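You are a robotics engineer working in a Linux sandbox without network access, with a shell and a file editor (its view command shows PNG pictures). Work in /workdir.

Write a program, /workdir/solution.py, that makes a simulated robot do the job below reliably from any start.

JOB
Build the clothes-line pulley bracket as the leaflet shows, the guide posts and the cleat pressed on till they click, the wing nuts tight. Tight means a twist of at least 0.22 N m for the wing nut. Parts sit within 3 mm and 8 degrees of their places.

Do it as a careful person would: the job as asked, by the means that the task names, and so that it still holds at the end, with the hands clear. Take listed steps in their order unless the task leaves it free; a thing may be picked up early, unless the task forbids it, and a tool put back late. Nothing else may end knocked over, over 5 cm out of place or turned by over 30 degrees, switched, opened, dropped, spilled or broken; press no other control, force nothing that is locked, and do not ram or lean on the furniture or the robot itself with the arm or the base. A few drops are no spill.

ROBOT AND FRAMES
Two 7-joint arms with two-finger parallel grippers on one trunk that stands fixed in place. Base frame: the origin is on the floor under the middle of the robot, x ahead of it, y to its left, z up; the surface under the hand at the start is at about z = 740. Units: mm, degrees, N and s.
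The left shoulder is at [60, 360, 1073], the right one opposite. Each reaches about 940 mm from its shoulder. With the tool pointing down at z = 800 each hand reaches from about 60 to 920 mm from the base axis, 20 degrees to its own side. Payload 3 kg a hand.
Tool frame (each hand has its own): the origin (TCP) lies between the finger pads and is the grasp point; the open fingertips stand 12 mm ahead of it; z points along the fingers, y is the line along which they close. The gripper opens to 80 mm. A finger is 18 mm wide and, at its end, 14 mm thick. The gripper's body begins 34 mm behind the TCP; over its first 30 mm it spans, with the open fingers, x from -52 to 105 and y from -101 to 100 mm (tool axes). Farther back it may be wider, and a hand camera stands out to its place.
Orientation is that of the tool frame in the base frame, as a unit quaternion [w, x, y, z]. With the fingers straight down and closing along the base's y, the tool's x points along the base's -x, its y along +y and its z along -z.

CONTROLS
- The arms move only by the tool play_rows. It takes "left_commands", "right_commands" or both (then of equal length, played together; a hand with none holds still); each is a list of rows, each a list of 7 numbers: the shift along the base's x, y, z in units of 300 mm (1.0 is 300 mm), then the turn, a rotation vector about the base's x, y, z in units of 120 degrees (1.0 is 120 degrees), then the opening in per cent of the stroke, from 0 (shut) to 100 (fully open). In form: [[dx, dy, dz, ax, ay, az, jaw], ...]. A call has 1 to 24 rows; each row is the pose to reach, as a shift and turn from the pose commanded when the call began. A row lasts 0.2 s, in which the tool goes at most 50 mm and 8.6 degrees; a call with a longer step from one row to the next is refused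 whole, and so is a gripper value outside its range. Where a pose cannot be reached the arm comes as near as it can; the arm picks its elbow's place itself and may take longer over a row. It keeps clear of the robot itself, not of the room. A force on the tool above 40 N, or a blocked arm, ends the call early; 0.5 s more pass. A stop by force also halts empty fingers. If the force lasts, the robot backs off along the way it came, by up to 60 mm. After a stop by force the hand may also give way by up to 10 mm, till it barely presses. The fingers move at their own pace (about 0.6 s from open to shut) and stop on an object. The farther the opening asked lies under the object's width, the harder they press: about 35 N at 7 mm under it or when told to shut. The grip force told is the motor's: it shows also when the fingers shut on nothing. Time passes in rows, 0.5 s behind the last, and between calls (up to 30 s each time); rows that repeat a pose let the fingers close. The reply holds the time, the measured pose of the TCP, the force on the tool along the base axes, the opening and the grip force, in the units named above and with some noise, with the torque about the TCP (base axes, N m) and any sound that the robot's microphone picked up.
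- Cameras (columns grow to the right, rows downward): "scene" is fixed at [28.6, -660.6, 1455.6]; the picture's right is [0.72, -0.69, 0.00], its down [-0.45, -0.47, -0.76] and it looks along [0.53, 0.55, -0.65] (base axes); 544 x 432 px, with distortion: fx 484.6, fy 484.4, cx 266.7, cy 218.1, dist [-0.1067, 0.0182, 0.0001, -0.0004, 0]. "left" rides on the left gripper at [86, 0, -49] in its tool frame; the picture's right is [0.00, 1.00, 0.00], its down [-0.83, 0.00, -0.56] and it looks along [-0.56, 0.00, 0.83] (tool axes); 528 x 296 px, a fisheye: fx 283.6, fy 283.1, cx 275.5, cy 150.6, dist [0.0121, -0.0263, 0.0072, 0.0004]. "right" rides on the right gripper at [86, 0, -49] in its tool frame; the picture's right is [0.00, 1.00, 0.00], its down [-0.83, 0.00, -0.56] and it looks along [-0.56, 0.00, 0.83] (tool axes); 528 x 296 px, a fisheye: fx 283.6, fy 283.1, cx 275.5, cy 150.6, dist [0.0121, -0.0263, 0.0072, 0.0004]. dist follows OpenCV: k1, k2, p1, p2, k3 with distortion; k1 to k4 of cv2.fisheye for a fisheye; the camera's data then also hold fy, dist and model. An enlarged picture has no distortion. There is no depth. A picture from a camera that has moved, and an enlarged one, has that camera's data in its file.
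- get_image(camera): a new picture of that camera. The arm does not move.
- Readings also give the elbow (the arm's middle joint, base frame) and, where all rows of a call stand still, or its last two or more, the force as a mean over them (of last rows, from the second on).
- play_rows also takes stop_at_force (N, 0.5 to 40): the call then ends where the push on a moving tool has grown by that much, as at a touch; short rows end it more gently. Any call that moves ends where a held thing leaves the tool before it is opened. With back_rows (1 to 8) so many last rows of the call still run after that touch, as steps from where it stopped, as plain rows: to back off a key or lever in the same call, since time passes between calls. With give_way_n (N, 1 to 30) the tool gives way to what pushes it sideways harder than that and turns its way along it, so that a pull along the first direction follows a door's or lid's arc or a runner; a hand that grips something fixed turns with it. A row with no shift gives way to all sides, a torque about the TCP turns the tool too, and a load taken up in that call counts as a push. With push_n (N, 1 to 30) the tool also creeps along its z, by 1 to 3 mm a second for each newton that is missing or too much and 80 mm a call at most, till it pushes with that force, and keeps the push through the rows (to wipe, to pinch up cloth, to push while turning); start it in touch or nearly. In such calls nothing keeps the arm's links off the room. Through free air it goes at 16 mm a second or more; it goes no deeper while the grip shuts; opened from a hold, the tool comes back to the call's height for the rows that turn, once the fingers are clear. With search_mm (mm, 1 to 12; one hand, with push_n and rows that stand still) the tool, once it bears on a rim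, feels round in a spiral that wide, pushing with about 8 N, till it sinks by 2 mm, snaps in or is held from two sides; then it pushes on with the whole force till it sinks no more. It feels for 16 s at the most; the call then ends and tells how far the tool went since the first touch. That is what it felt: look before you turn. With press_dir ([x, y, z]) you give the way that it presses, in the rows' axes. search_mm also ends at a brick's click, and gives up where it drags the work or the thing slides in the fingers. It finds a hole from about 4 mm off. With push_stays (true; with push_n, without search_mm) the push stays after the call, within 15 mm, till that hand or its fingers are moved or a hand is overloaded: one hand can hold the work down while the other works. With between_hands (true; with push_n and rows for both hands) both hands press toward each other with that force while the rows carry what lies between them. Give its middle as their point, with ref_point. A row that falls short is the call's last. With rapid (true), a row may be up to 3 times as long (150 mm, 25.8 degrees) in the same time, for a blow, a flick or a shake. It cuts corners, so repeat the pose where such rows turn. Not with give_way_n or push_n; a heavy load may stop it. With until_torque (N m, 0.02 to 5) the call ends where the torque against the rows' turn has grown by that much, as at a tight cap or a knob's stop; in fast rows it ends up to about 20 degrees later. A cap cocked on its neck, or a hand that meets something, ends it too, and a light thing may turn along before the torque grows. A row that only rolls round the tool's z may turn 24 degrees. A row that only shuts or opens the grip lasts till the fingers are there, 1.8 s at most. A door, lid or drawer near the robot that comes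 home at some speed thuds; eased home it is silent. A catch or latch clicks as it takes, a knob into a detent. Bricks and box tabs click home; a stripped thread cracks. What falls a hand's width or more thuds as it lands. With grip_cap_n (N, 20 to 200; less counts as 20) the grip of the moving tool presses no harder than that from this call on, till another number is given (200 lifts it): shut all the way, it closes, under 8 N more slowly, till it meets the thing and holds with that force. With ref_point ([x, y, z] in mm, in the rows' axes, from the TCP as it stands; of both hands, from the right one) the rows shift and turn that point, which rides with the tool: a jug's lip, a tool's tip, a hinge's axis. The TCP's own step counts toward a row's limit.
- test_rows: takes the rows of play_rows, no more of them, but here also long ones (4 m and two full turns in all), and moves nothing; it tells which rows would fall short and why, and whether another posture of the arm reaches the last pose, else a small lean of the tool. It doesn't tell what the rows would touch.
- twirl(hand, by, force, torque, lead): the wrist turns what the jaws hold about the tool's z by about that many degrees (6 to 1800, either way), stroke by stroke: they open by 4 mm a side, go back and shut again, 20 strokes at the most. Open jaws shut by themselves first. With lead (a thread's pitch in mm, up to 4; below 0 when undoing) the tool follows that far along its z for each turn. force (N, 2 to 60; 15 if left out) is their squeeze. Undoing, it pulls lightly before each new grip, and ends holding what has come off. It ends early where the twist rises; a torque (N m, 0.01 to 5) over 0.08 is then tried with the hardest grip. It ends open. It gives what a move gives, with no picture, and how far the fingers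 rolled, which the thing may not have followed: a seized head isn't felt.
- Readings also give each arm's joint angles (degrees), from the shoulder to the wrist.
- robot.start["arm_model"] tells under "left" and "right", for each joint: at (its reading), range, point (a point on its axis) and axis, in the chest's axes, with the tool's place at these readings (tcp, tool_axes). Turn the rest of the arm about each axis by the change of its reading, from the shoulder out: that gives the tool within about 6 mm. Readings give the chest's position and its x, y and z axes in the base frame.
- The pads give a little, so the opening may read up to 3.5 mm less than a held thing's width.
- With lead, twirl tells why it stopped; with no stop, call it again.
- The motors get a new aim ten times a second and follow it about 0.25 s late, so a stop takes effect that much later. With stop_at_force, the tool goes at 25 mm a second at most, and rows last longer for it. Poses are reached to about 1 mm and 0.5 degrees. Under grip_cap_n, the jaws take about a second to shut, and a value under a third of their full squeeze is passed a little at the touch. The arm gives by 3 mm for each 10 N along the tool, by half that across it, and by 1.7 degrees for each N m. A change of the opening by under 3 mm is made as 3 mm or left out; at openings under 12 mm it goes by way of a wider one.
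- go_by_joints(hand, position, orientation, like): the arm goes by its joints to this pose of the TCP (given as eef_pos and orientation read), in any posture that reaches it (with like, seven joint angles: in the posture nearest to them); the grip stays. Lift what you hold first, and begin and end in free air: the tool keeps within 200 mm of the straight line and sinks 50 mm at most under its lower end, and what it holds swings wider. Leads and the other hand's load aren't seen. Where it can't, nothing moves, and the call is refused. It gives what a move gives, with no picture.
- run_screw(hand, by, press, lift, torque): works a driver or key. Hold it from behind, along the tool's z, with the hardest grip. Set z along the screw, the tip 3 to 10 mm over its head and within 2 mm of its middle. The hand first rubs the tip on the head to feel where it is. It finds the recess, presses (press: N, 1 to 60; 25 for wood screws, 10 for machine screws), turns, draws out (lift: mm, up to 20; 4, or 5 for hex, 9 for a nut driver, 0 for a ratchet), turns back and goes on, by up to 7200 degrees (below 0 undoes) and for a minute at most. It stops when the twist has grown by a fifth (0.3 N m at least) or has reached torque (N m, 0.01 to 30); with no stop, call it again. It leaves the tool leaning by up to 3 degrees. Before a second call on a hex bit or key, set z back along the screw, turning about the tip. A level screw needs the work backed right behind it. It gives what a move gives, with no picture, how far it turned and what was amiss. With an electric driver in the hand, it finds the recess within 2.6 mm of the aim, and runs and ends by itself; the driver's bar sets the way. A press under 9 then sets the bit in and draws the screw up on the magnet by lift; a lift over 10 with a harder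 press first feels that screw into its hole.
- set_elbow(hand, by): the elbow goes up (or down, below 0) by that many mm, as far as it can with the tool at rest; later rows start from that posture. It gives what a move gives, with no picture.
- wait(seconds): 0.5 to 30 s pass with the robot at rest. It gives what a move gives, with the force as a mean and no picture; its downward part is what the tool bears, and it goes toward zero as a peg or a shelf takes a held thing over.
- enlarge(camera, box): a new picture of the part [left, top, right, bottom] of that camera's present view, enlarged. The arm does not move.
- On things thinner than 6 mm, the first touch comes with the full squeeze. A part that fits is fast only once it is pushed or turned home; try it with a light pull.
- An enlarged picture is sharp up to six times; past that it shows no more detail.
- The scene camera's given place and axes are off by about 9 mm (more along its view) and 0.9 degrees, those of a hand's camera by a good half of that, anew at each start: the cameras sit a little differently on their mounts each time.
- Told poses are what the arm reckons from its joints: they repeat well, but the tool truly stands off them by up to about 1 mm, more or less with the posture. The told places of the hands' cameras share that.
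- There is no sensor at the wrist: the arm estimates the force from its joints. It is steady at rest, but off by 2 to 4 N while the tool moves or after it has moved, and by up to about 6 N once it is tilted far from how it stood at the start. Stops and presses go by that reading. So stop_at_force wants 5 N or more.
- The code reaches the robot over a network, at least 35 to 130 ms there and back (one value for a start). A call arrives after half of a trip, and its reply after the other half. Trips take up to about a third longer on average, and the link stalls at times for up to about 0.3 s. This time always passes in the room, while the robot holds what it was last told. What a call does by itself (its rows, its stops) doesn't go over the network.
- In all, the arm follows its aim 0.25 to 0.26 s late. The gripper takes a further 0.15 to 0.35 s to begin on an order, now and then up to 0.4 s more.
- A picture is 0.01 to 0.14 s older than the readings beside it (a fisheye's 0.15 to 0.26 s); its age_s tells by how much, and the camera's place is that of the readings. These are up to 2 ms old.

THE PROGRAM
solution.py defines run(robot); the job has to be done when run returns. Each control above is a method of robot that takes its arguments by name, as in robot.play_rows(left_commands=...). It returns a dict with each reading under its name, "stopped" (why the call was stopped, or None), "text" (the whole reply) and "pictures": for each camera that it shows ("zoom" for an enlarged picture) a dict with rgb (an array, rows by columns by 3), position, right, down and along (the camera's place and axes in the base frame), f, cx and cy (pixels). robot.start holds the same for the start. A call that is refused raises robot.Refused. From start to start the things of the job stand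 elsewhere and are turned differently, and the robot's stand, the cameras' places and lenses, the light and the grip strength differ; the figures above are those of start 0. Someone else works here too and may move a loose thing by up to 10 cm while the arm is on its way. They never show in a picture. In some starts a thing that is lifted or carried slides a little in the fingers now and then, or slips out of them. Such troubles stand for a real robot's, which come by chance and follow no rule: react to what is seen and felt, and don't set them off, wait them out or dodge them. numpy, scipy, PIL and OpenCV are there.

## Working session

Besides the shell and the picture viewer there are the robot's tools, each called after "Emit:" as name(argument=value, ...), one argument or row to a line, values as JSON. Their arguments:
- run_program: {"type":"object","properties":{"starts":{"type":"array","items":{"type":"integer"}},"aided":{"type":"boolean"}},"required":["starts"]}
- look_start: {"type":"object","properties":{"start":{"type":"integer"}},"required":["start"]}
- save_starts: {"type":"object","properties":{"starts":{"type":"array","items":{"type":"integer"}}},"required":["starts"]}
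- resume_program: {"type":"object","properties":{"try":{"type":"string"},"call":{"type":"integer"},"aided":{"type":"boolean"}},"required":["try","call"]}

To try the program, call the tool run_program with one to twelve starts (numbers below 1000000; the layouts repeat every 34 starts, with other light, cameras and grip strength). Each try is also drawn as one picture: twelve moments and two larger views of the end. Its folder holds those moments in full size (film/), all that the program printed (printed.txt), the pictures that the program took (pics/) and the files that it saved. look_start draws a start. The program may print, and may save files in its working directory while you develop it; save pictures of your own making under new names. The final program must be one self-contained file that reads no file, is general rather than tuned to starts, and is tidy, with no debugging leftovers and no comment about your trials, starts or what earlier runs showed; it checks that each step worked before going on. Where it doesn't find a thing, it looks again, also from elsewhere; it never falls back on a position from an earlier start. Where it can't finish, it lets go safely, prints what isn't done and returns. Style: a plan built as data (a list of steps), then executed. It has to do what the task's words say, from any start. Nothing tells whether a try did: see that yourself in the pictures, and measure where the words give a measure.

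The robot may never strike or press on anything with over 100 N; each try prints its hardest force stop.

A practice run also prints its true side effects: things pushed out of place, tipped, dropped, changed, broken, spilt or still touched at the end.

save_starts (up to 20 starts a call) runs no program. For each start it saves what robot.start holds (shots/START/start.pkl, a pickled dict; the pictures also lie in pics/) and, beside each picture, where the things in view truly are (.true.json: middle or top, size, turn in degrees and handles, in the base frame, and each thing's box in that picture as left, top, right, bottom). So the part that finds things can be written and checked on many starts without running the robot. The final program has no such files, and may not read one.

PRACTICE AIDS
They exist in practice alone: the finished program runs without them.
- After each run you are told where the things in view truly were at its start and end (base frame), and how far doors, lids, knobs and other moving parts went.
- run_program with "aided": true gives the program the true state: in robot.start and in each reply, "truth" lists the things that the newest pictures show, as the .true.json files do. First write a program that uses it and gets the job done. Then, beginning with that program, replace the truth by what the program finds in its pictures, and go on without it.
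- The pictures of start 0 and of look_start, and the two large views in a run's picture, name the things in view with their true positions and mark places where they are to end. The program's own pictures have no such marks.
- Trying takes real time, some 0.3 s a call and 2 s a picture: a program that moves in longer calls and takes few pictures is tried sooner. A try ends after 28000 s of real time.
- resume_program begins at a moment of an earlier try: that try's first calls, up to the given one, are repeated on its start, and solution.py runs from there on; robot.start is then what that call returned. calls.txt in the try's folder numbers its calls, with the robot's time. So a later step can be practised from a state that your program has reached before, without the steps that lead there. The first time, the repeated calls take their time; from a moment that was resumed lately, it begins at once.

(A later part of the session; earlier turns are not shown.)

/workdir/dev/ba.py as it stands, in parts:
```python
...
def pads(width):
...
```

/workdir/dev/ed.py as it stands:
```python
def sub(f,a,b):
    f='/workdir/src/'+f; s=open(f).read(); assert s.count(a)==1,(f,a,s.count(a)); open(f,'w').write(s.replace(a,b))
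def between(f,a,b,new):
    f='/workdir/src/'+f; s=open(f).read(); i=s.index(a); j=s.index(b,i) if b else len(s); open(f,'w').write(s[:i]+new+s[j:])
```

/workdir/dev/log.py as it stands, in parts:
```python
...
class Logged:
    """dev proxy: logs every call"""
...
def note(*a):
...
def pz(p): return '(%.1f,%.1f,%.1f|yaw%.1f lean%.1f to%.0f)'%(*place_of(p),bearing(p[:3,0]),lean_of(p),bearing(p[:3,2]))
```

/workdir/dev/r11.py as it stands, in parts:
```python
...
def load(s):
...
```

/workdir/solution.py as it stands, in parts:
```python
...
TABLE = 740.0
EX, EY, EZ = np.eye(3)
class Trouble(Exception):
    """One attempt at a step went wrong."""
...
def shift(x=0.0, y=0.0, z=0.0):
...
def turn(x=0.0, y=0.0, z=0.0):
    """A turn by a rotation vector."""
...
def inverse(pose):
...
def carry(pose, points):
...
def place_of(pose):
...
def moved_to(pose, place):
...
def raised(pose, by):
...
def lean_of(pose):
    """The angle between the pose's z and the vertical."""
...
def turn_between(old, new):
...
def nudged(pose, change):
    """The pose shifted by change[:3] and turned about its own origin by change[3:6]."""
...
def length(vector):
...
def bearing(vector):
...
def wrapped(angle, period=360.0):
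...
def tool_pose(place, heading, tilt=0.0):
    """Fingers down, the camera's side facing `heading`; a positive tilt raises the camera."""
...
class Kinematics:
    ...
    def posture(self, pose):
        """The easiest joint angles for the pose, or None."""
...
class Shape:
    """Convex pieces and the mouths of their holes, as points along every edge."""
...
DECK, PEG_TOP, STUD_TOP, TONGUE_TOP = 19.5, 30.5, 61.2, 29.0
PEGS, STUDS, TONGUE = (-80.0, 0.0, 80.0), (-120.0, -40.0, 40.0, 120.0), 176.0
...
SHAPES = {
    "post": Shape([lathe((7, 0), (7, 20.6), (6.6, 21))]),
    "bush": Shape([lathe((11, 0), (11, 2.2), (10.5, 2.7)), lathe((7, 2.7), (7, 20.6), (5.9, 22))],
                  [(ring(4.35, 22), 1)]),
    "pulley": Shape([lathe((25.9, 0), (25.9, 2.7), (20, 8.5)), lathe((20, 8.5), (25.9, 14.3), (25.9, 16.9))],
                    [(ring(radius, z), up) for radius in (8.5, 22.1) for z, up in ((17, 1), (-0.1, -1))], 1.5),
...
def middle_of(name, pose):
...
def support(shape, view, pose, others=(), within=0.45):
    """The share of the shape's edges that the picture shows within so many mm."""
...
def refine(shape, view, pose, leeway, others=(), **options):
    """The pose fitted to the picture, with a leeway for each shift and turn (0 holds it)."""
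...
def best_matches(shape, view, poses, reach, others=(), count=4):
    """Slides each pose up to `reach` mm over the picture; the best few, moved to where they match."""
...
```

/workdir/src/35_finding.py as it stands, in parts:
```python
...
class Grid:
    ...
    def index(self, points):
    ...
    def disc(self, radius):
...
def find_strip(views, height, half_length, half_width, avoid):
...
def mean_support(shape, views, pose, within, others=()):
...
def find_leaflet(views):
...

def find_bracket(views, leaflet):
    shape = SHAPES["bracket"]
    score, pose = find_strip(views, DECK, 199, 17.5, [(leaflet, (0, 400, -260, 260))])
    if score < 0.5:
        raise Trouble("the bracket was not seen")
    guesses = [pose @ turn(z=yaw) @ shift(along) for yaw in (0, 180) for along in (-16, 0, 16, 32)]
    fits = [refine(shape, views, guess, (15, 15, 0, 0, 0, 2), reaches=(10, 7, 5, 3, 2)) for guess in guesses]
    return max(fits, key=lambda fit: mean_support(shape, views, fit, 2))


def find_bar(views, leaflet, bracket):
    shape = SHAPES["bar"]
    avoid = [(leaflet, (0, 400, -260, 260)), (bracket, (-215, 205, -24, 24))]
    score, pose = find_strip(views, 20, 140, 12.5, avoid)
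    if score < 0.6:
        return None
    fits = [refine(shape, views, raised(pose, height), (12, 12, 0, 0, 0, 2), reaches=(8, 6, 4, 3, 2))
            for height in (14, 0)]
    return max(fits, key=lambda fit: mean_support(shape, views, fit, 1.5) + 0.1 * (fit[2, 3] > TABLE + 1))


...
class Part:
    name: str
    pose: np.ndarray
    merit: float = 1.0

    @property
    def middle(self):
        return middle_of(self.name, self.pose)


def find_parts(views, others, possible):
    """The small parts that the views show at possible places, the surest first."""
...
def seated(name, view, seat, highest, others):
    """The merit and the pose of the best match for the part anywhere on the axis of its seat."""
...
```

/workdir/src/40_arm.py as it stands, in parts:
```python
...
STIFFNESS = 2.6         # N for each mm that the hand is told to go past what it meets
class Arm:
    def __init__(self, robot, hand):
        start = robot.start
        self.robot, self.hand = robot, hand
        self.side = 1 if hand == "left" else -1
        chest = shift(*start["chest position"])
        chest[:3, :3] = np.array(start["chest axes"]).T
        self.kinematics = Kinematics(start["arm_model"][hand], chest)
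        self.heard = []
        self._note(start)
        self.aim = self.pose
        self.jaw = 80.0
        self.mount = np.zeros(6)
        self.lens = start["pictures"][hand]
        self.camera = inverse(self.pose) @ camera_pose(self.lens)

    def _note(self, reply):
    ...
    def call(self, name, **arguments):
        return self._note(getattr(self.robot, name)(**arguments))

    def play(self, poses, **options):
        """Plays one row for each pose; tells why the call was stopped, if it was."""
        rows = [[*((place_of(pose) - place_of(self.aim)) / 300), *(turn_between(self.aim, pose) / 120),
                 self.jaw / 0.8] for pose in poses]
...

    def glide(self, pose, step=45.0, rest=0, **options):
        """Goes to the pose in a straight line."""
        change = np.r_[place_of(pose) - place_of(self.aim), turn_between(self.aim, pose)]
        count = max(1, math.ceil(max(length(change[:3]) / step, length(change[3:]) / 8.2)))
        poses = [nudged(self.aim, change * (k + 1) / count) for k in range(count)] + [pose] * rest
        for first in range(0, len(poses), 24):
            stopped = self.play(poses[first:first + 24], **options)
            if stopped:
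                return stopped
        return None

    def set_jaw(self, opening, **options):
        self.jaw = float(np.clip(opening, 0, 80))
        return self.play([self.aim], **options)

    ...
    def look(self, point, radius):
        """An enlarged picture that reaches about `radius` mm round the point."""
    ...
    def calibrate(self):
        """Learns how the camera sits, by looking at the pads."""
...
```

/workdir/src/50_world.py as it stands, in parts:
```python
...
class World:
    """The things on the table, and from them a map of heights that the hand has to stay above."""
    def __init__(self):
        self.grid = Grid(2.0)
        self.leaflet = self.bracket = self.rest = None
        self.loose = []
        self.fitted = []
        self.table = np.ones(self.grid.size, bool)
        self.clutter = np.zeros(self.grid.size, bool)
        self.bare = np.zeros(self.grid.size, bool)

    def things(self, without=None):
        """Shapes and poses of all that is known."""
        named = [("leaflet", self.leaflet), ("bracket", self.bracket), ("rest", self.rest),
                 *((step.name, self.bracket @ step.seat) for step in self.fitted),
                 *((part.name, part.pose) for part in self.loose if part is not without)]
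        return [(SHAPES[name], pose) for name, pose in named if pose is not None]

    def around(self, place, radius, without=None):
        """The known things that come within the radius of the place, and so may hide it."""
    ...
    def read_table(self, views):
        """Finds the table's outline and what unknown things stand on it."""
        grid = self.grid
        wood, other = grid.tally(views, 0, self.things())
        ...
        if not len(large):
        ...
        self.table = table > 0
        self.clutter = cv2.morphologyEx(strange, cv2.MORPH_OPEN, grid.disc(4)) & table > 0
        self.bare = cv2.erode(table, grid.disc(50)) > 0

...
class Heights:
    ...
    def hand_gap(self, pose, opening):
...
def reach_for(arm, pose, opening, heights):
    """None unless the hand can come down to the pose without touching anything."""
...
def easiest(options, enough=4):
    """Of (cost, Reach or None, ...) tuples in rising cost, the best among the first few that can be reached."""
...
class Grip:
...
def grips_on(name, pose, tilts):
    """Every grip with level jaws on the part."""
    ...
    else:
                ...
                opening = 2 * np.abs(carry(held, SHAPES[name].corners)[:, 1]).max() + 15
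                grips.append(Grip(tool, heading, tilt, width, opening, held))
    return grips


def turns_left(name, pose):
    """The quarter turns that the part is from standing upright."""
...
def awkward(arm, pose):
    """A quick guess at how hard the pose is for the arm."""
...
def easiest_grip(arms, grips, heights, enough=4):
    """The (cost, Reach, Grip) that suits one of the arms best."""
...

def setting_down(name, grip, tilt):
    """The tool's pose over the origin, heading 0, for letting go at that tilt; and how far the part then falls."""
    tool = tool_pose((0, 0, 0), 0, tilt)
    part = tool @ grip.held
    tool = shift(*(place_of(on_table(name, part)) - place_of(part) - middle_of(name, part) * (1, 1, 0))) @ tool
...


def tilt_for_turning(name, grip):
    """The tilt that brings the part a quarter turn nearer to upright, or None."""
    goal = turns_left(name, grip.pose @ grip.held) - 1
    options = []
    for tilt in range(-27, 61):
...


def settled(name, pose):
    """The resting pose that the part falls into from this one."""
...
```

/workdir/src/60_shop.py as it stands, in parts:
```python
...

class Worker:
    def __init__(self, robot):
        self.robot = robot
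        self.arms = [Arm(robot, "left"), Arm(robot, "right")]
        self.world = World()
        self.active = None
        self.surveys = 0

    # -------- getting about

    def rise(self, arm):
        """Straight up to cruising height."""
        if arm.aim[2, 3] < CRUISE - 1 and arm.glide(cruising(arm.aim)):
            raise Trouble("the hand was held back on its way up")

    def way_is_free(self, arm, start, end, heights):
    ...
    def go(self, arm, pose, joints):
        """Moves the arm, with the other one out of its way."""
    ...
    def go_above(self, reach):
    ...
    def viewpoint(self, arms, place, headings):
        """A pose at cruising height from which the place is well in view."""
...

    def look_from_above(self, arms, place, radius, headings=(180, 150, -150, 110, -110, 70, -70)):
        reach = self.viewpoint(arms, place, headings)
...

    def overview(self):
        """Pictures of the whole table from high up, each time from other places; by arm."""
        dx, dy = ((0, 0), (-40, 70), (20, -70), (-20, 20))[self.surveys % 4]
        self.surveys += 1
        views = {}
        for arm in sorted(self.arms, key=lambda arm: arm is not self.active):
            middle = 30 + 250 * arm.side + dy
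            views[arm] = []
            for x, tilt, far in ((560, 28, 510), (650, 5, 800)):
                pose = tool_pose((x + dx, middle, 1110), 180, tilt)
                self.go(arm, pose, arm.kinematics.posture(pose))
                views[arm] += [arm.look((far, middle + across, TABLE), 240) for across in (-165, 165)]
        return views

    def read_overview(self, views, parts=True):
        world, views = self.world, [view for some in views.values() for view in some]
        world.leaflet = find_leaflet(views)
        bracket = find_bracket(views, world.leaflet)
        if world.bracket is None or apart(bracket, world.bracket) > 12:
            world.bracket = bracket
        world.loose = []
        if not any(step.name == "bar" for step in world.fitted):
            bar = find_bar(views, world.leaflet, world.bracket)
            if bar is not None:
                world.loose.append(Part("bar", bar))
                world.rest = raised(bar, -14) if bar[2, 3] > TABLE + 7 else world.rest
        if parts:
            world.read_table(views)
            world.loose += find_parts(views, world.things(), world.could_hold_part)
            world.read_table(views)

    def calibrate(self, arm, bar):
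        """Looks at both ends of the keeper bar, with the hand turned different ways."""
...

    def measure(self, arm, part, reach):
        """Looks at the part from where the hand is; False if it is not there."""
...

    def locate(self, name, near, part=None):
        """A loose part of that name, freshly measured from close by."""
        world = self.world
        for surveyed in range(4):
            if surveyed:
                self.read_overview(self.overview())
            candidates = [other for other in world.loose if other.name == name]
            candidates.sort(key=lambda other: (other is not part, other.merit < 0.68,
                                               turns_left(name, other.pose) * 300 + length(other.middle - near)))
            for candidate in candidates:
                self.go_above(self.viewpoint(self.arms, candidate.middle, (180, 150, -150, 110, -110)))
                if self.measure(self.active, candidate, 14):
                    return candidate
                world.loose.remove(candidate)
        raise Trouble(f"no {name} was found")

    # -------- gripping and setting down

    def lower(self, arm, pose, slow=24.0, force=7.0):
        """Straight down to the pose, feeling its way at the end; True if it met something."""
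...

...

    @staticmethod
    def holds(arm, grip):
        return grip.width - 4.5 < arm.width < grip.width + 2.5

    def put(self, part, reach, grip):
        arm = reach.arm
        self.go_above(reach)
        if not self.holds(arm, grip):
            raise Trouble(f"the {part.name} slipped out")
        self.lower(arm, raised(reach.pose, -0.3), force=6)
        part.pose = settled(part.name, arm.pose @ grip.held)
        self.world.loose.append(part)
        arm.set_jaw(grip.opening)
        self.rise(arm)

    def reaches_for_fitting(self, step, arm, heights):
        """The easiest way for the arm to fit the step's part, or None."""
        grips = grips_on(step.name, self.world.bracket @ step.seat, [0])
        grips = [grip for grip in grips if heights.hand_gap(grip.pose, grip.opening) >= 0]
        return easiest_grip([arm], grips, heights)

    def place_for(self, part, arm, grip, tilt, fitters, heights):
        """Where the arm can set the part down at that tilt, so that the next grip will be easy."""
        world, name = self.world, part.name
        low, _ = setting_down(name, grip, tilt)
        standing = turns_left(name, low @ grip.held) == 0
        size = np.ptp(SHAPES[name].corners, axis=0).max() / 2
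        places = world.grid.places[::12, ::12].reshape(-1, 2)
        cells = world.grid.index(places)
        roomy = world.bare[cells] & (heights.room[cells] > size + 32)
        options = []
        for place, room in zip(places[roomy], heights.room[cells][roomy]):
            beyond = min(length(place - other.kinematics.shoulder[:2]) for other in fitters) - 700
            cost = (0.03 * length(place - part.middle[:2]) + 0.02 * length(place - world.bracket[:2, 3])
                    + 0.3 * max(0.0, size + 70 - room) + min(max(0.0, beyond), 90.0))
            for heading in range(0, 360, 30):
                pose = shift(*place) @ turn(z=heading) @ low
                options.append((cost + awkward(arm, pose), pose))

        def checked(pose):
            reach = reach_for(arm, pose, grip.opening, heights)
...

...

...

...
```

```bash
cd /workdir/dev && python3 - <<'E'
from ed import *
f='40_arm.py'
sub(f,"    def __init__(self, robot, hand):","    def __init__(self, robot, hand, heard):")
sub(f,"        self.heard = []\n","        self.heard = heard\n")
sub(f,"        return self._note(getattr(self.robot, name)(**arguments))\n","""        try:
            return self._note(getattr(self.robot, name)(**arguments))
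        except self.robot.Refused as refusal:
            raise Trouble(f"the robot refused a move: {refusal}") from refusal
""")
between(f,"    def glide(","    def set_jaw(",'''    def glide(self, *poses, step=45.0, rest=0, **options):
        """Goes through the poses in straight lines."""
        path = [self.aim]
        for pose in poses:
            start = path[-1]
            change = np.r_[place_of(pose) - place_of(start), turn_between(start, pose)]
            count = max(1, math.ceil(max(length(change[:3]) / step, length(change[3:]) / 8.2)))
            path += [nudged(start, change * (k + 1) / count) for k in range(count)]
        path += [path[-1]] * rest
        for first in range(1, len(path), 24):
            stopped = self.play(path[first:first + 24], **options)
            if stopped:
                return stopped
        return None

''')
f='50_world.py'
sub(f,"        self.fitted = []\n","        self.fitted = {}\n")
sub(f,"*((step.name, self.bracket @ step.seat) for step in self.fitted),","*((step.name, self.bracket @ pose) for step, pose in self.fitted.items()),")
sub(f,"self.clutter = cv2.morphologyEx(strange, cv2.MORPH_OPEN, grid.disc(4)) & table > 0","self.clutter = cv2.morphologyEx(strange & cv2.erode(table, grid.disc(10)), cv2.MORPH_OPEN, grid.disc(4)) > 0")
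sub(f,"    pose: np.ndarray\n    heading: float\n","    part: str\n    pose: np.ndarray\n    heading: float\n")
sub(f,"Grip(tool, heading, tilt, width, opening, held)","Grip(name, tool, heading, tilt, width, opening, held)")
sub(f,"    part: str\n","    name: str\n")
sub(f,"def setting_down(name, grip, tilt):","def setting_down(grip, tilt):")
sub(f,"    tool = tool_pose((0, 0, 0), 0, tilt)\n","    name, tool = grip.name, tool_pose((0, 0, 0), 0, tilt)\n")
sub(f,"def tilt_for_turning(name, grip):","def tilt_for_turning(grip):")
sub(f,"    goal = turns_left(name, grip.pose @ grip.held) - 1\n","    name = grip.name\n    goal = turns_left(name, grip.pose @ grip.held) - 1\n")
sub(f,"setting_down(name, grip, tilt)","setting_down(grip, tilt)")
f='60_shop.py'
between(f,"class Worker:","    # -------- getting about",'''class Worker:
    def __init__(self, robot):
        self.heard = []
        self.arms = [Arm(robot, hand, self.heard) for hand in ("left", "right")]
        self.world = World()
        self.active = None
        self.grip = None
        self.surveys = 0

''')
sub(f,'''            raise Trouble("the hand was held back on its way up")
''','''            raise Trouble("the hand was held back on its way up")
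''')
between(f,"    def overview(","    def measure(",'''    def overview(self):
        """Pictures of the whole table from high up, each time from other places."""
        dx, dy = ((0, 0), (-40, 70), (20, -70), (-20, 20))[self.surveys % 4]
        self.surveys += 1
        views = []
        for arm in sorted(self.arms, key=lambda arm: arm is not self.active):
            middle = 30 + 250 * arm.side + dy
            for x, tilt, far in ((560, 28, 510), (650, 5, 800)):
                pose = tool_pose((x + dx, middle, 1110), 180, tilt)
                self.go(arm, pose, arm.kinematics.posture(pose))
                if not arm.mount.any():
                    arm.calibrate()
                arm.set_jaw(80)
                views += [arm.look((far, middle + across, TABLE), 240) for across in (-165, 165)]
        return views

    def survey(self):
        """Finds everything on the table anew."""
        world, views = self.world, self.overview()
        world.leaflet = find_leaflet(views)
        world.bracket = find_bracket(views, world.leaflet, world.bracket, assembly(tuple(world.fitted)))
        world.loose = []
        bar = None if any(step.name == "bar" for step in world.fitted) else find_bar(views, world.leaflet, world.bracket)
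        if bar is not None:
            world.loose.append(Part("bar", bar))
            if bar[2, 3] > TABLE + 7:
                world.rest = raised(bar, -14)
        world.read_table(views)
        world.loose += find_parts(views, world.things(), world.could_hold_part)
        world.read_table(views)

''')
between(f,"    def locate(","    # -------- gripping",'''    def locate(self, name, near, part=None):
        """A loose part of that name, freshly measured from close by."""
        world = self.world
        candidates = [other for other in world.loose if other.name == name]
        candidates.sort(key=lambda other: (other is not part, other.merit < 0.68,
                                           turns_left(name, other.pose) * 300 + length(other.middle - near)))
        for candidate in candidates:
            self.go_above(self.viewpoint(self.arms, candidate.middle, (180, 150, -150, 110, -110)))
            if self.measure(self.active, candidate, 14):
                return candidate
            world.loose.remove(candidate)
            if candidate.merit > 0.78:
                raise Trouble(f"a {name} is no longer where it was")
        raise Trouble(f"no {name} was found")

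''')
between(f,"    def lower(","    def reaches_for_fitting(",'''    @staticmethod
    def lower(arm, pose, slow=24.0, force=7.0):
        """Straight down to the pose, feeling its way for the last stretch; True if it met something."""
        start = raised(pose, min(slow, arm.aim[2, 3] - pose[2, 3]))
        return bool(arm.glide(start, rest=1) or arm.glide(pose, step=2.5, stop_at_force=force))

    def holding(self):
        return self.grip is not None and self.grip.width - 4.5 < self.active.width < self.grip.width + 2.5

    def let_go(self):
        if self.grip is not None:
            self.active.set_jaw(self.grip.opening)
            self.grip = None

    def pick(self, part, reach, grip):
        """Takes the part, after a last look from straight above the grip."""
        arm = reach.arm
        self.go_above(reach)
        before = part.pose
        if not self.measure(arm, part, 8) or part.pose[:3, 2] @ before[:3, 2] < 0.9:
            raise Trouble(f"the {part.name} is not where it was")
        grip = min(grips_on(part.name, part.pose, [grip.tilt]),
                   key=lambda other: abs(wrapped(other.heading - grip.heading)))
        arm.set_jaw(grip.opening)
        if self.lower(arm, grip.pose) and arm.pose[2, 3] > grip.pose[2, 3] + 2:
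            raise Trouble(f"the fingers met something over the {part.name}")
        x, _, z = carry(inverse(arm.pose), place_of(grip.pose))
        grip.held = shift(x, 0, z) @ grip.held
        arm.set_jaw(0)
        self.grip = grip
        if not self.holding():
            self.let_go()
            raise Trouble(f"the fingers did not get the {part.name}")
        self.world.loose.remove(part)
        self.rise(arm)

    def check_grip(self):
        """Looks at the held part, and takes in how it has slid between the pads."""
        arm, grip = self.active, self.grip
        if not self.holding():
            raise Trouble(f"the {grip.name} slipped out")
        pose = arm.pose @ grip.held
        view = arm.look(carry(arm.pose, (35, 0, 5)) if grip.name == "bar" else middle_of(grip.name, pose), 45)
        score, held = in_hand(grip.name, view, arm.pose, grip.held)
        if score < 0.45:
            raise Trouble(f"the {grip.name} has slid in the fingers")
        grip.held = held

    def put(self, reach):
        """Sets the held part down on the table."""
        arm, grip = reach.arm, self.grip
        self.go_above(reach)
        if not self.holding():
            raise Trouble(f"the {grip.name} slipped out")
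        self.lower(arm, raised(reach.pose, -0.3), force=6)
        part = Part(grip.name, settled(grip.name, arm.pose @ grip.held), merit=0.7)
        self.world.loose.append(part)
        self.let_go()
        self.rise(arm)
        return part

''')
between(f,"    def place_for(",None,'''    def place_for(self, arm, grip, tilt, fitters, heights):
        """Where the arm can set the part down at that tilt, so that the next grip will be easy."""
        world, name = self.world, grip.name
        low, _ = setting_down(grip, tilt)
        standing = turns_left(name, low @ grip.held) == 0
        size = np.ptp(SHAPES[name].corners, axis=0).max() / 2
        places = world.grid.places[::12, ::12].reshape(-1, 2)
        cells = world.grid.index(places)
        roomy = world.bare[cells] & (heights.room[cells] > min(size, 30) + 32)
        options = []
        for place, room in zip(places[roomy], heights.room[cells][roomy]):
            beyond = min(length(place - other.kinematics.shoulder[:2]) for other in fitters) - 700
            cost = (0.03 * length(place - grip.pose[:2, 3]) + 0.02 * length(place - world.bracket[:2, 3])
                    + 0.3 * max(0.0, size + 70 - room) + min(max(0.0, beyond), 90.0))
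            for heading in range(0, 360, 30):
                pose = shift(*place) @ turn(z=heading) @ low
                options.append((cost + awkward(arm, pose), pose))

        def checked(pose):
            cells = world.grid.index(carry(pose @ grip.held, SHAPES[name].points))
            if heights.room[cells].min() < 12 or not world.bare[cells].all():
                return None
            reach = reach_for(arm, pose, grip.opening, heights)
            if reach and not standing:
                next_grips = self.turning_grips(name, settled(name, pose @ grip.held))
                return reach if easiest_grip(self.arms, next_grips, heights, 1) else None
            return reach

        options.sort(key=lambda option: option[0])
        return easiest(((cost, checked(pose)) for cost, pose in options[:2500]), enough=6)

    @staticmethod
    def turning_grips(name, pose):
        tilts = (-20, -27, -14) if turns_left(name, pose) == 1 else (55, 45)
        return [grip for grip in grips_on(name, pose, tilts) if tilt_for_turning(grip) is not None]

    def rehandle(self, part, fitters):
        """Turns the part toward upright, or else brings it to a place where it is easier to take."""
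        heights = self.world.heights(without=part)
        turning = self.turning_grips(part.name, part.pose) if turns_left(part.name, part.pose) else []
        carrying = grips_on(part.name, part.pose, (0, -10, 15, -20, 30, 45, 54))
        for grips in (turning, carrying):
            plans = []
            for arm in self.arms:
                taking = easiest_grip([arm], grips, heights)
                if taking:
                    grip = taking[2]
                    tilt = tilt_for_turning(grip) if grips is turning else grip.tilt
                    leaving = self.place_for(arm, grip, tilt, fitters, heights)
                    if leaving:
                        cost = sum(option[0] + option[1].strain for option in (taking, leaving))
                        plans.append((cost + 10 * (arm is not self.active), taking[1], grip, leaving[1]))
            if plans:
                _, taking, grip, leaving = min(plans, key=lambda plan: plan[0])
                self.pick(part, taking, grip)
                return self.put(leaving)
        raise Trouble(f"no hand can take the {part.name}")

    def ways_to_fit(self, step):
        """For each arm that can fit the step's part, its easiest way."""
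        heights = self.world.heights()
        grips = grips_on(step.name, self.world.bracket @ step.seat, [0])
        grips = [grip for grip in grips if heights.hand_gap(grip.pose, grip.opening) >= 0]
        ways = {arm: option[1] for arm in self.arms for option in [easiest_grip([arm], grips, heights)] if option}
        if not ways:
            raise Trouble(f"no hand reaches the {step.name}'s place")
        return ways

    def fetch(self, step):
        """Gets a part upright into a hand that can fit it; gives that hand's way to fit it."""
        world, ways, part = self.world, self.ways_to_fit(step), None
        for _ in range(6):
            part = self.locate(step.name, place_of(world.bracket @ step.seat), part)
            if turns_left(part.name, part.pose) == 0:
                heights, grips = world.heights(without=part), grips_on(part.name, part.pose, [0])
                options = [(option[0] + option[1].strain + ways[arm].strain + 10 * (arm is not self.active), option)
                           for arm in ways for option in [easiest_grip([arm], grips, heights)] if option]
                if options:
                    _, reach, grip = min(options, key=lambda option: option[0])[1]
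                    self.pick(part, reach, grip)
                    return ways[reach.arm]
            part = self.rehandle(part, list(ways))
        raise Trouble(f"the {step.name} could not be made ready")

    def free_hand(self):
        """Sets down what the hand holds, and takes the hand up."""
        arm = self.active
        if self.holding():
            self.rise(arm)
            tilt = self.grip.tilt if turns_left(self.grip.name, self.grip.pose @ self.grip.held) else 0
            leaving = self.place_for(arm, self.grip, tilt, self.arms, self.world.heights())
            if leaving is None:
                raise Trouble(f"there is no room to set the {self.grip.name} down")
            self.put(leaving[1])
        elif arm:
            self.let_go()
            self.rise(arm)
''')
between(f,"    def reaches_for_fitting(","    def place_for(","")
between(f,"    def look_from_above(","    def overview(","")
f='35_finding.py'
between(f,"def find_bracket(","def find_bar(",'''def find_bracket(views, leaflet, last, shape):
    guesses = [] if last is None else [raised(last, TABLE - last[2, 3])]
    score, pose = find_strip(views, DECK, 199, 17.5, [(leaflet, (0, 400, -260, 260))])
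    if score > 0.4:
        guesses += [pose @ turn(z=yaw) @ shift(along) for yaw in (0, 180) for along in (-16, 0, 16, 32)]
    fits = [refine(shape, views, guess, (15, 15, 0, 0, 0, 2), reaches=(10, 7, 5, 3, 2)) for guess in guesses]
    scores = [mean_support(shape, views, fit, 2) for fit in fits]
    if max(scores, default=0) < 0.5:
        raise Trouble("the bracket was not seen")
    return fits[np.argmax(scores)]


''')
open('/workdir/src/'+f,'a').write('''

def in_hand(name, view, tool, held):
    """The support and the pose, in the tool's frame, of a held part that may have slid."""
    shape, long = SHAPES[name], name == "bar"
    firm = refine(shape, [view], tool @ held, (0.7, 0.3, 0.4, 0, 0.5 if long else 1.5, 0.5), frame=tool,
                  reaches=(1.5, 1, 0.6, 0.4))
    guesses = [tool @ shift(x, 0, z) @ turn(y=lean / (4 if long else 1)) @ held
               for x in (-4, 0, 4) for z in (0, 3, 6, 9) for lean in range(-24, 25, 8)]
    guesses.sort(key=lambda guess: -support(shape, view, guess, within=1.2))
    slid = [refine(shape, [view], guess, (1.5, 0.3, 2, 0, 5, 0.5), frame=tool) for guess in guesses[:4]]
    pose = max([firm] + slid, key=lambda fit: support(shape, view, fit) + 0.08 * (fit is firm))
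    return support(shape, view, pose), inverse(tool) @ pose
''')
E
cat > /workdir/src/70_fitting.py <<'E'


# ---------------------------------------------------------------- fitting

class Fitter(Worker):
    def __init__(self, robot):
        super().__init__(robot)
        self.placed = set()

    def measure_bracket(self, step):
        """Looks at the bracket round the step's place."""
        arm, world = self.active, self.world
        shape, flat = assembly(tuple(world.fitted)), raised(world.bracket, TABLE - world.bracket[2, 3])
        others = [(SHAPES["nut"], flat @ pose) for done, pose in world.fitted.items() if done.name == "nut"]
        if self.grip:
            others.append((SHAPES[self.grip.name], arm.pose @ self.grip.held))
        view = arm.look(carry(flat, (step.x, 0, 35)), 75)
        guesses = [flat, *best_matches(shape, view, [flat], 12, others, count=1)]
        fits = [refine(shape, [view], guess, (3, 3, 0.7, 0.1, 0.1, 1.5), others) for guess in guesses]
        pose = max(fits, key=lambda fit: support(shape, view, fit, others))
        if support(shape, view, pose, others) < 0.5:
            raise Trouble("the bracket is not where it was")
        world.bracket = pose

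    def seat_of(self, step):
        seat = self.world.bracket @ step.seat
        return shift(*place_of(seat)) @ turn(z=bearing(seat[:3, 0]))

    def goal(self, step, way):
        """The tool's pose that has the held part on its seat."""
        seat, held = self.seat_of(step), self.grip.held
        tool = tool_pose((0, 0, 0), bearing(way.pose[:3, 0]))
        part = tool @ held
        if lean_of(part) > (0.5 if step.name == "bar" else 3):
            tool = turn(*np.cross(part[:3, 2], EZ) * lean_of(part) / math.sin(math.radians(lean_of(part)))) @ tool
        if step.name in ("bar", "cleat"):
            tool = turn(z=wrapped(bearing(seat[:3, 0]) - bearing(part[:3, 0]), 180)) @ tool
        tool = shift(*(place_of(seat) - place_of(tool @ held))) @ tool
        if lean_of(part) > 15 or self.world.heights().hand_gap(tool, self.grip.opening) < -4:
            raise Trouble(f"the {step.name} sits badly in the fingers")
        return tool

    def insert(self, step, way):
        """Lowers the held part onto its peg, stud or tongue, feeling for it if need be."""
        arm, entry, top = way.arm, step.entry - step.z, step.top - step.z
        self.go_above(way)
        self.check_grip()
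        self.measure_bracket(step)
        for _ in range(3):
            if arm.glide(raised(self.goal(step, way), top + 16), rest=1):
                raise Trouble(f"the {step.name} met something on its way")
            self.check_grip()
            self.measure_bracket(step)
            goal = self.goal(step, way)
            arm.glide(raised(goal, top + 10), raised(goal, -2), step=2.5, stop_at_force=7)
            if arm.pose[2, 3] > goal[2, 3] + entry - step.bite and self.holding():
                arm.play([arm.aim] * 4, push_n=10, search_mm=4)
            if not self.holding() or arm.pose[2, 3] < goal[2, 3] + entry - step.bite:
                return
            self.rise(arm)
        raise Trouble(f"the {step.name} would not go on")

    def inspect(self, step):
        """The part's pose on its seat, seen from a little above; the seat is given up if it shows none."""
        arm, world = self.active, self.world
        for attempt in range(3):
            if attempt:
                heading = bearing(arm.aim[:3, 0]) + 70
                self.go_above(self.viewpoint(self.arms, place_of(self.seat_of(step)),
                                             (heading, heading - 140, heading + 60, 180)))
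                arm = self.active
            self.measure_bracket(step)
            seat = self.seat_of(step)
            view = arm.look(middle_of(step.name, seat), 75 if step.name == "bar" else 45)
            others = world.around(place_of(seat), 70)
            score, pose = seated(step.name, view, seat, step.entry - step.z, others)
            if score > 0.55:
                return pose
        self.placed.discard(step)
        raise Trouble(f"the {step.name} is not on its seat")

    def height_of(self, step):
        """How far the part stands above its seat."""
        return self.inspect(step)[2, 3] - self.seat_of(step)[2, 3]

    def push_down(self, step, height, forces):
        """Presses on the part's top with shut fingers, harder and harder till it clicks."""
        arm = self.active
        tall = SHAPES[step.name].corners[:, 2].max()
        touch = moved_to(arm.aim, place_of(self.seat_of(step)) + (0, 0, height + tall + 12))
        arm.set_jaw(0)
        if not self.lower(arm, raised(touch, -6), slow=14):
            raise Trouble(f"the fingers missed the {step.name}")
        for force in forces:
            if self.clicked() or arm.glide(raised(arm.aim, (arm.force[2] - force) / STIFFNESS), step=1.5, rest=2):
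                break
        arm.glide(raised(touch, 45))
        arm.set_jaw(60)

    def clicked(self):
        return any("snap" in sound or "click" in sound for sound in self.heard)

    def press(self, step):
        height = self.height_of(step)
        if not self.clicked():
            self.push_down(step, height, (16, 24, 30, 34, 37, 48))
            height = self.height_of(step)
        if height > (1.5 if self.clicked() else 0.6):
            raise Trouble(f"the {step.name} has not clicked home")
        return step.seat

    def lay(self, step):
        height = self.height_of(step)
        if height > 2:
            raise Trouble(f"the {step.name} has not gone down")
        return step.seat

    def tighten(self, step):
        raise Trouble("no nuts yet")

    def do(self, step):
        if step in self.placed:
            self.go_above(min(self.ways_to_fit(step).values(), key=lambda way: way.strain))
        else:
            self.heard.clear()
            self.insert(step, self.fetch(step))
            self.placed.add(step)
            self.let_go()
            self.active.glide(raised(self.active.aim, 55), rest=1)
        self.world.fitted[step] = getattr(self, step.finish)(step)
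E
cat > /workdir/src/25_plan.py <<'E'


# ---------------------------------------------------------------- the plan

@dataclass(frozen=True)
class Step:
    name: str
    x: float            # along the bracket
    z: float            # height of the part's foot when it is home
    top: float          # height of what it has to pass over
    entry: float        # height at which it meets what holds it
    bite: float         # it is surely on when it has sunk this much further
    finish: str
    yaw: float = 0.0

    @property
    def seat(self):
        return shift(self.x, 0, self.z) @ turn(z=self.yaw)


PLAN = [
    *[Step("post", x, DECK, PEG_TOP, PEG_TOP, 4, "press") for x in PEGS],
    *[Step("bush", x, DECK, STUD_TOP, STUD_TOP, 5, "lay") for x in STUDS],
    *[Step("pulley", x, DECK + 2.7, STUD_TOP, DECK + 22, 5, "lay") for x in STUDS],
    Step("bar", 0, DECK + 22, STUD_TOP, STUD_TOP, 5, "lay"),
    *[Step("nut", x, DECK + 30, STUD_TOP, STUD_TOP, 0.5, "tighten") for x in STUDS],
    Step("cleat", TONGUE, DECK, TONGUE_TOP, TONGUE_TOP, 4, "press", 90),
]


@lru_cache(maxsize=2)
def assembly(steps):
    """The bracket with these steps done; nuts are left out, as their wings may stand any way."""
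    fitted = [carry(step.seat, piece) for step in steps if step.name != "nut" for piece in SHAPES[step.name].pieces]
    return Shape(SHAPES["bracket"].pieces + fitted, spacing=1.5)
E
cat > /workdir/dev/trace.py <<'E'

import pickle as _pk
def _wrap(owner,name,show):
    g=globals(); f=getattr(owner,name) if owner else g[name]
    def w(*a,**k):
        r=f(*a,**k)
        try: s=show(a,r)
        except Exception as e: s=f'?{e!r}'
        if s is not None: note(name,s)
        return r
    setattr(owner,name,w) if owner else g.__setitem__(name,w)
def _rel(a,b):
    return np.r_[place_of(b)-place_of(a),turn_between(a,b)].round(1).tolist()
_wrap(None,'in_hand',lambda a,r:f'{a[0]} {r[0]:.2f} {_rel(a[3],r[1])}')
_wrap(None,'seated',lambda a,r:f'{a[0]} {r[0]:.2f} {_rel(a[2],r[1])}')
_wrap(None,'camera_mount',lambda a,r:r.round(2).tolist())
_wrap(None,'open_end_down',lambda a,r:f'lean {lean_of(r[0]):.0f} ratio {r[1]:.1f}')
_wrap(Worker,'measure',lambda a,r:f'{a[2].name} {r} {a[2].merit:.2f} {pz(a[2].pose)}')
_wrap(Worker,'survey',lambda a,r:pz(a[0].world.bracket)+' '+' '.join(f'{p.name}:{p.merit:.2f}@{p.middle[0]:.0f},{p.middle[1]:.0f}/{lean_of(p.pose):.0f}' for p in a[0].world.loose))
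_wrap(Worker,'pick',lambda a,r:f'{a[0].active.hand} {a[1].name} tilt {a[3].tilt} w={a[0].active.width}')
_wrap(Worker,'put',lambda a,r:pz(r.pose))
_wrap(Fitter,'measure_bracket',lambda a,r:pz(a[0].world.bracket))
_wrap(Fitter,'insert',lambda a,r:'foot above seat %.1f'%((a[0].active.pose@a[0].grip.held)[2,3]-a[0].seat_of(a[1])[2,3]))
def dump(W,robot):
    w=W.world
    _pk.dump(dict(n=robot.n,world={k:v for k,v in vars(w).items() if k not in('grid','loose','fitted')},loose=[(p.name,p.pose,p.merit) for p in w.loose],
        fitted=[(PLAN.index(s),p) for s,p in w.fitted.items()],placed=[PLAN.index(s) for s in W.placed],surveys=W.surveys,active=W.active.hand,grip=W.grip and vars(W.grip),
        arms=[{k:v for k,v in vars(a).items() if k not in('robot','kinematics','heard')}|{'kin':vars(a.kinematics)} for a in W.arms]),open(f'state{robot.n}.pkl','wb'))
def restore(robot,path):
    d=_pk.load(open(path,'rb')); robot=Logged(robot,d['n']); W=Fitter.__new__(Fitter); W.heard=[]; W.world=World(); vars(W.world).update(d['world'])
    W.world.loose=[Part(*p) for p in d['loose']]; W.world.fitted={PLAN[i]:p for i,p in d['fitted']}; W.placed={PLAN[i] for i in d['placed']}; W.surveys=d['surveys']; W.arms=[]
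    for a in d['arms']:
        arm=Arm.__new__(Arm); vars(arm).update(a); arm.kinematics=Kinematics.__new__(Kinematics); vars(arm.kinematics).update(a['kin']); arm.robot=robot; arm.heard=W.heard; W.arms.append(arm)
    W.active=W.arms[d['active']=='right']; W.grip=d['grip'] and Grip(**d['grip'])
    return robot,W
E
cat > /workdir/dev/exp5.py <<'E'

def run(robot):
    robot=Logged(robot); W=Fitter(robot); lost=True
    for step in [s for s in PLAN if s.name!='nut']:
        for attempt in range(3):
            note('STEP',step.name,step.x,'call',robot.n,'t',robot.t)
            try:
                if lost: W.free_hand(); W.survey(); lost=False
                dump(W,robot); W.do(step); break
            except Trouble as e:
                note('TROUBLE',e); print('TROUBLE',step.name,step.x,robot.n,e); lost=True
        else: break
    W.free_hand(); dump(W,robot); print('done',robot.n,robot.t)
E
cd /workdir && bash dev/mk.sh dev/log.py dev/trace.py dev/exp5.py && python3 -m pyflakes solution.py 2>&1 | head
```

```text
python3.13: No module named pyflakes
```

Emit:
run_program(
  starts=[0,3,12,15],
)

```text
start 0: the program ran to its end; ended at 810 s after 518 calls; force stops 1, the hardest at 40 N; side effects: none; picture: runs/012_start0/film.png
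truly, at the start (base frame, mm): pulley bracket arm middle [492.0, -14.0, 771.0], turned -93.0 degrees; keeper bar middle [619.0, 44.0, 758.0], turned -106.0 degrees; flanged bush middle [405.0, -185.0, 751.0], turned -95.0 degrees; line pulley middle [723.0, 162.0, 748.0], turned 140.0 degrees; flanged bush middle [624.0, -189.0, 751.0], turned -86.0 degrees; line pulley middle [337.0, 192.0, 748.0], turned 87.0 degrees; flanged bush middle [797.0, -433.0, 751.0], turned -66.0 degrees; line pulley middle [653.0, 336.0, 748.0], turned -107.0 degrees; flanged bush middle [391.0, -375.0, 751.0], turned -71.0 degrees; line pulley middle [873.0, 294.0, 748.0], turned 84.0 degrees; wing nut middle [663.0, -358.0, 748.0], turned 154.0 degrees; wing nut middle [665.0, -151.0, 748.0], turned -180.0 degrees; wing nut middle [712.0, -240.0, 748.0], turned 169.0 degrees; wing nut middle [527.0, -379.0, 748.0], turned 92.0 degrees; guide post middle [459.0, 269.0, 747.0], turned -34.0 degrees; guide post middle [768.0, 360.0, 747.0], turned 127.0 degrees
truly, at the end (base frame, mm): pulley bracket arm middle [495.0, -15.0, 771.0], turned -93.0 degrees; keeper bar middle [495.0, -16.0, 786.0], turned -93.0 degrees; flanged bush middle [502.0, 104.0, 771.0], turned -36.0 degrees; line pulley middle [497.0, 24.0, 771.0], turned 95.0 degrees; flanged bush middle [497.0, 24.0, 771.0], turned -56.0 degrees; line pulley middle [502.0, 104.0, 771.0], turned 102.0 degrees; flanged bush middle [489.0, -136.0, 771.0], turned -37.0 degrees; line pulley middle [493.0, -56.0, 771.0], turned -167.0 degrees; flanged bush middle [493.0, -56.0, 771.0], turned -53.0 degrees; line pulley middle [489.0, -136.0, 771.0], turned -96.0 degrees; wing nut middle [663.0, -358.0, 748.0], turned 154.0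 degrees; wing nut middle [665.0, -151.0, 748.0], turned -180.0 degrees; wing nut middle [712.0, -240.0, 748.0], turned 169.0 degrees; wing nut middle [527.0, -379.0, 748.0], turned 92.0 degrees; guide post middle [499.0, 64.0, 771.0], turned 0.0 degrees; guide post middle [495.0, -16.0, 771.0], turned -95.0 degrees
TROUBLE bar 0 431 the bracket is not where it was
TROUBLE cleat 176.0 478 no hand can take the cleat
TROUBLE cleat 176.0 498 no hand can take the cleat
TROUBLE cleat 176.0 518 no hand can take the cleat
done 518 809.4

start 3: the program ran to its end; ended at 492 s after 349 calls; force stops 0; side effects: none; picture: runs/012_start3/film.png
truly, at the start (base frame, mm): pulley bracket arm middle [475.0, 138.0, 771.0], turned 94.0 degrees; keeper bar middle [618.0, 110.0, 758.0], turned -105.0 degrees; flanged bush middle [522.0, -150.0, 751.0], turned 107.0 degrees; line pulley middle [827.0, 445.0, 748.0], turned -147.0 degrees; flanged bush middle [759.0, -139.0, 751.0], turned -21.0 degrees; line pulley middle [617.0, 482.0, 748.0], turned -148.0 degrees; flanged bush middle [699.0, 53.0, 751.0], turned -85.0 degrees; line pulley middle [634.0, 333.0, 748.0], turned -165.0 degrees; flanged bush middle [477.0, -174.0, 751.0], turned -174.0 degrees; line pulley middle [427.0, 423.0, 748.0], turned 40.0 degrees; wing nut middle [856.0, -140.0, 748.0], turned -87.0 degrees; wing nut middle [663.0, -129.0, 748.0], turned -145.0 degrees; wing nut middle [579.0, -115.0, 748.0], turned 152.0 degrees; wing nut middle [709.0, -19.0, 748.0], turned 29.0 degrees; guide post middle [542.0, 567.0, 747.0], turned -34.0 degrees; guide post middle [713.0, 312.0, 747.0], turned -28.0 degrees
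truly, at the end (base frame, mm): pulley bracket arm middle [475.0, 138.0, 771.0], turned 94.0 degrees; keeper bar middle [618.0, 110.0, 758.0], turned -105.0 degrees; flanged bush middle [483.0, 20.0, 771.0], turned 79.0 degrees; line pulley middle [827.0, 445.0, 748.0], turned -147.0 degrees; flanged bush middle [473.0, 180.0, 771.0], turned 9.0 degrees; line pulley middle [617.0, 482.0, 748.0], turned -148.0 degrees; flanged bush middle [705.0, 17.0, 749.0], turned 38.0 degrees; line pulley middle [634.0, 333.0, 748.0], turned -165.0 degrees; flanged bush middle [478.0, 100.0, 771.0], turned 152.0 degrees; line pulley middle [427.0, 423.0, 748.0], turned 40.0 degrees; wing nut middle [856.0, -140.0, 748.0], turned -87.0 degrees; wing nut middle [663.0, -129.0, 748.0], turned -145.0 degrees; wing nut middle [579.0, -115.0, 748.0], turned 152.0 degrees; wing nut middle [709.0, -19.0, 748.0], turned 29.0 degrees; guide post middle [475.0, 139.0, 771.0], turned -120.0 degrees; guide post middle [480.0, 60.0, 771.0], turned 150.0 degrees
TROUBLE bush -40.0 214 the hand was held back on its way up
TROUBLE bush -40.0 244 the bush sits badly in the fingers
TROUBLE bush 120.0 311 no hand can take the bush
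TROUBLE bush 120.0 330 no hand can take the bush
TROUBLE bush 120.0 349 no hand can take the bush
done 349 491.6

start 12: the program ran to its end; ended at 750 s after 506 calls; force stops 0; side effects: none; picture: runs/012_start12/film.png
truly, at the start (base frame, mm): pulley bracket arm middle [591.0, -31.0, 771.0], turned -94.0 degrees; keeper bar middle [702.0, 19.0, 758.0], turned -90.0 degrees; flanged bush middle [366.0, -126.0, 751.0], turned -52.0 degrees; line pulley middle [771.0, 272.0, 748.0], turned 20.0 degrees; flanged bush middle [639.0, -385.0, 751.0], turned -77.0 degrees; line pulley middle [732.0, 363.0, 748.0], turned 179.0 degrees; flanged bush middle [804.0, -27.0, 751.0], turned -107.0 degrees; line pulley middle [809.0, 414.0, 748.0], turned 66.0 degrees; flanged bush middle [521.0, -339.0, 751.0], turned -124.0 degrees; line pulley middle [514.0, 220.0, 748.0], turned 76.0 degrees; wing nut middle [814.0, -321.0, 748.0], turned 179.0 degrees; wing nut middle [898.0, -390.0, 748.0], turned -90.0 degrees; wing nut middle [765.0, -263.0, 748.0], turned 56.0 degrees; wing nut middle [719.0, -185.0, 748.0], turned -8.0 degrees; guide post middle [760.0, -108.0, 747.0], turned 175.0 degrees; guide post middle [579.0, 204.0, 747.0], turned 116.0 degrees
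truly, at the end (base frame, mm): pulley bracket arm middle [592.0, -31.0, 771.0], turned -94.0 degrees; keeper bar middle [363.0, 109.0, 744.0], turned -90.0 degrees; flanged bush middle [601.0, 88.0, 771.0], turned -37.0 degrees; line pulley middle [596.0, 9.0, 771.0], turned -40.0 degrees; flanged bush middle [589.0, -71.0, 771.0], turned -108.0 degrees; line pulley middle [589.0, -71.0, 771.0], turned 104.0 degrees; flanged bush middle [583.0, -151.0, 771.0], turned -108.0 degrees; line pulley middle [583.0, -152.0, 771.0], turned 6.0 degrees; flanged bush middle [595.0, 9.0, 771.0], turned -94.0 degrees; line pulley middle [601.0, 88.0, 771.0], turned 46.0 degrees; wing nut middle [814.0, -321.0, 748.0], turned 179.0 degrees; wing nut middle [898.0, -390.0, 748.0], turned -90.0 degrees; wing nut middle [765.0, -263.0, 748.0], turned 56.0 degrees; wing nut middle [719.0, -185.0, 748.0], turned -8.0 degrees; guide post middle [592.0, -32.0, 771.0], turned -86.0 degrees; guide post middle [598.0, 48.0, 771.0], turned -123.0 degrees
TROUBLE bar 0 432 the bar has slid in the fingers
TROUBLE bar 0 467 the bracket is not where it was
TROUBLE bar 0 501 the bracket is not where it was
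done 506 750.1

start 15: the program ran to its end; ended at 203 s after 144 calls; force stops 0; side effects: none; picture: runs/012_start15/film.png
truly, at the start (base frame, mm): pulley bracket arm middle [420.0, 70.0, 771.0], turned 77.0 degrees; keeper bar middle [658.0, 60.0, 758.0], turned -86.0 degrees; flanged bush middle [750.0, 114.0, 751.0], turned -137.0 degrees; line pulley middle [646.0, 247.0, 748.0], turned -174.0 degrees; flanged bush middle [482.0, -292.0, 751.0], turned 150.0 degrees; line pulley middle [569.0, 202.0, 748.0], turned 162.0 degrees; flanged bush middle [581.0, -274.0, 751.0], turned 178.0 degrees; line pulley middle [415.0, 416.0, 748.0], turned -56.0 degrees; flanged bush middle [527.0, -220.0, 751.0], turned 64.0 degrees; line pulley middle [650.0, 466.0, 748.0], turned -146.0 degrees; wing nut middle [635.0, -282.0, 748.0], turned 39.0 degrees; wing nut middle [571.0, 9.0, 748.0], turned -24.0 degrees; wing nut middle [672.0, -168.0, 748.0], turned 141.0 degrees; wing nut middle [739.0, -288.0, 748.0], turned -167.0 degrees; guide post middle [611.0, 347.0, 747.0], turned 64.0 degrees; guide post middle [552.0, 58.0, 747.0], turned -49.0 degrees
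truly, at the end (base frame, mm): pulley bracket arm middle [420.0, 70.0, 771.0], turned 77.0 degrees; keeper bar middle [658.0, 60.0, 758.0], turned -86.0 degrees; flanged bush middle [750.0, 114.0, 751.0], turned -137.0 degrees; line pulley middle [646.0, 247.0, 748.0], turned -174.0 degrees; flanged bush middle [482.0, -292.0, 751.0], turned 150.0 degrees; line pulley middle [569.0, 202.0, 748.0], turned 162.0 degrees; flanged bush middle [581.0, -274.0, 751.0], turned 178.0 degrees; line pulley middle [415.0, 416.0, 748.0], turned -56.0 degrees; flanged bush middle [527.0, -220.0, 751.0], turned 64.0 degrees; line pulley middle [650.0, 466.0, 748.0], turned -146.0 degrees; wing nut middle [635.0, -282.0, 748.0], turned 39.0 degrees; wing nut middle [571.0, 9.0, 748.0], turned -24.0 degrees; wing nut middle [672.0, -168.0, 748.0], turned 141.0 degrees; wing nut middle [739.0, -288.0, 748.0], turned -167.0 degrees; guide post middle [611.0, 347.0, 747.0], turned 64.0 degrees; guide post middle [552.0, 58.0, 747.0], turned -49.0 degrees
TROUBLE post -80.0 61 the post sits badly in the fingers
TROUBLE post -80.0 98 the post sits badly in the fingers
TROUBLE post -80.0 138 the post sits badly in the fingers
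done 144 202.9
```

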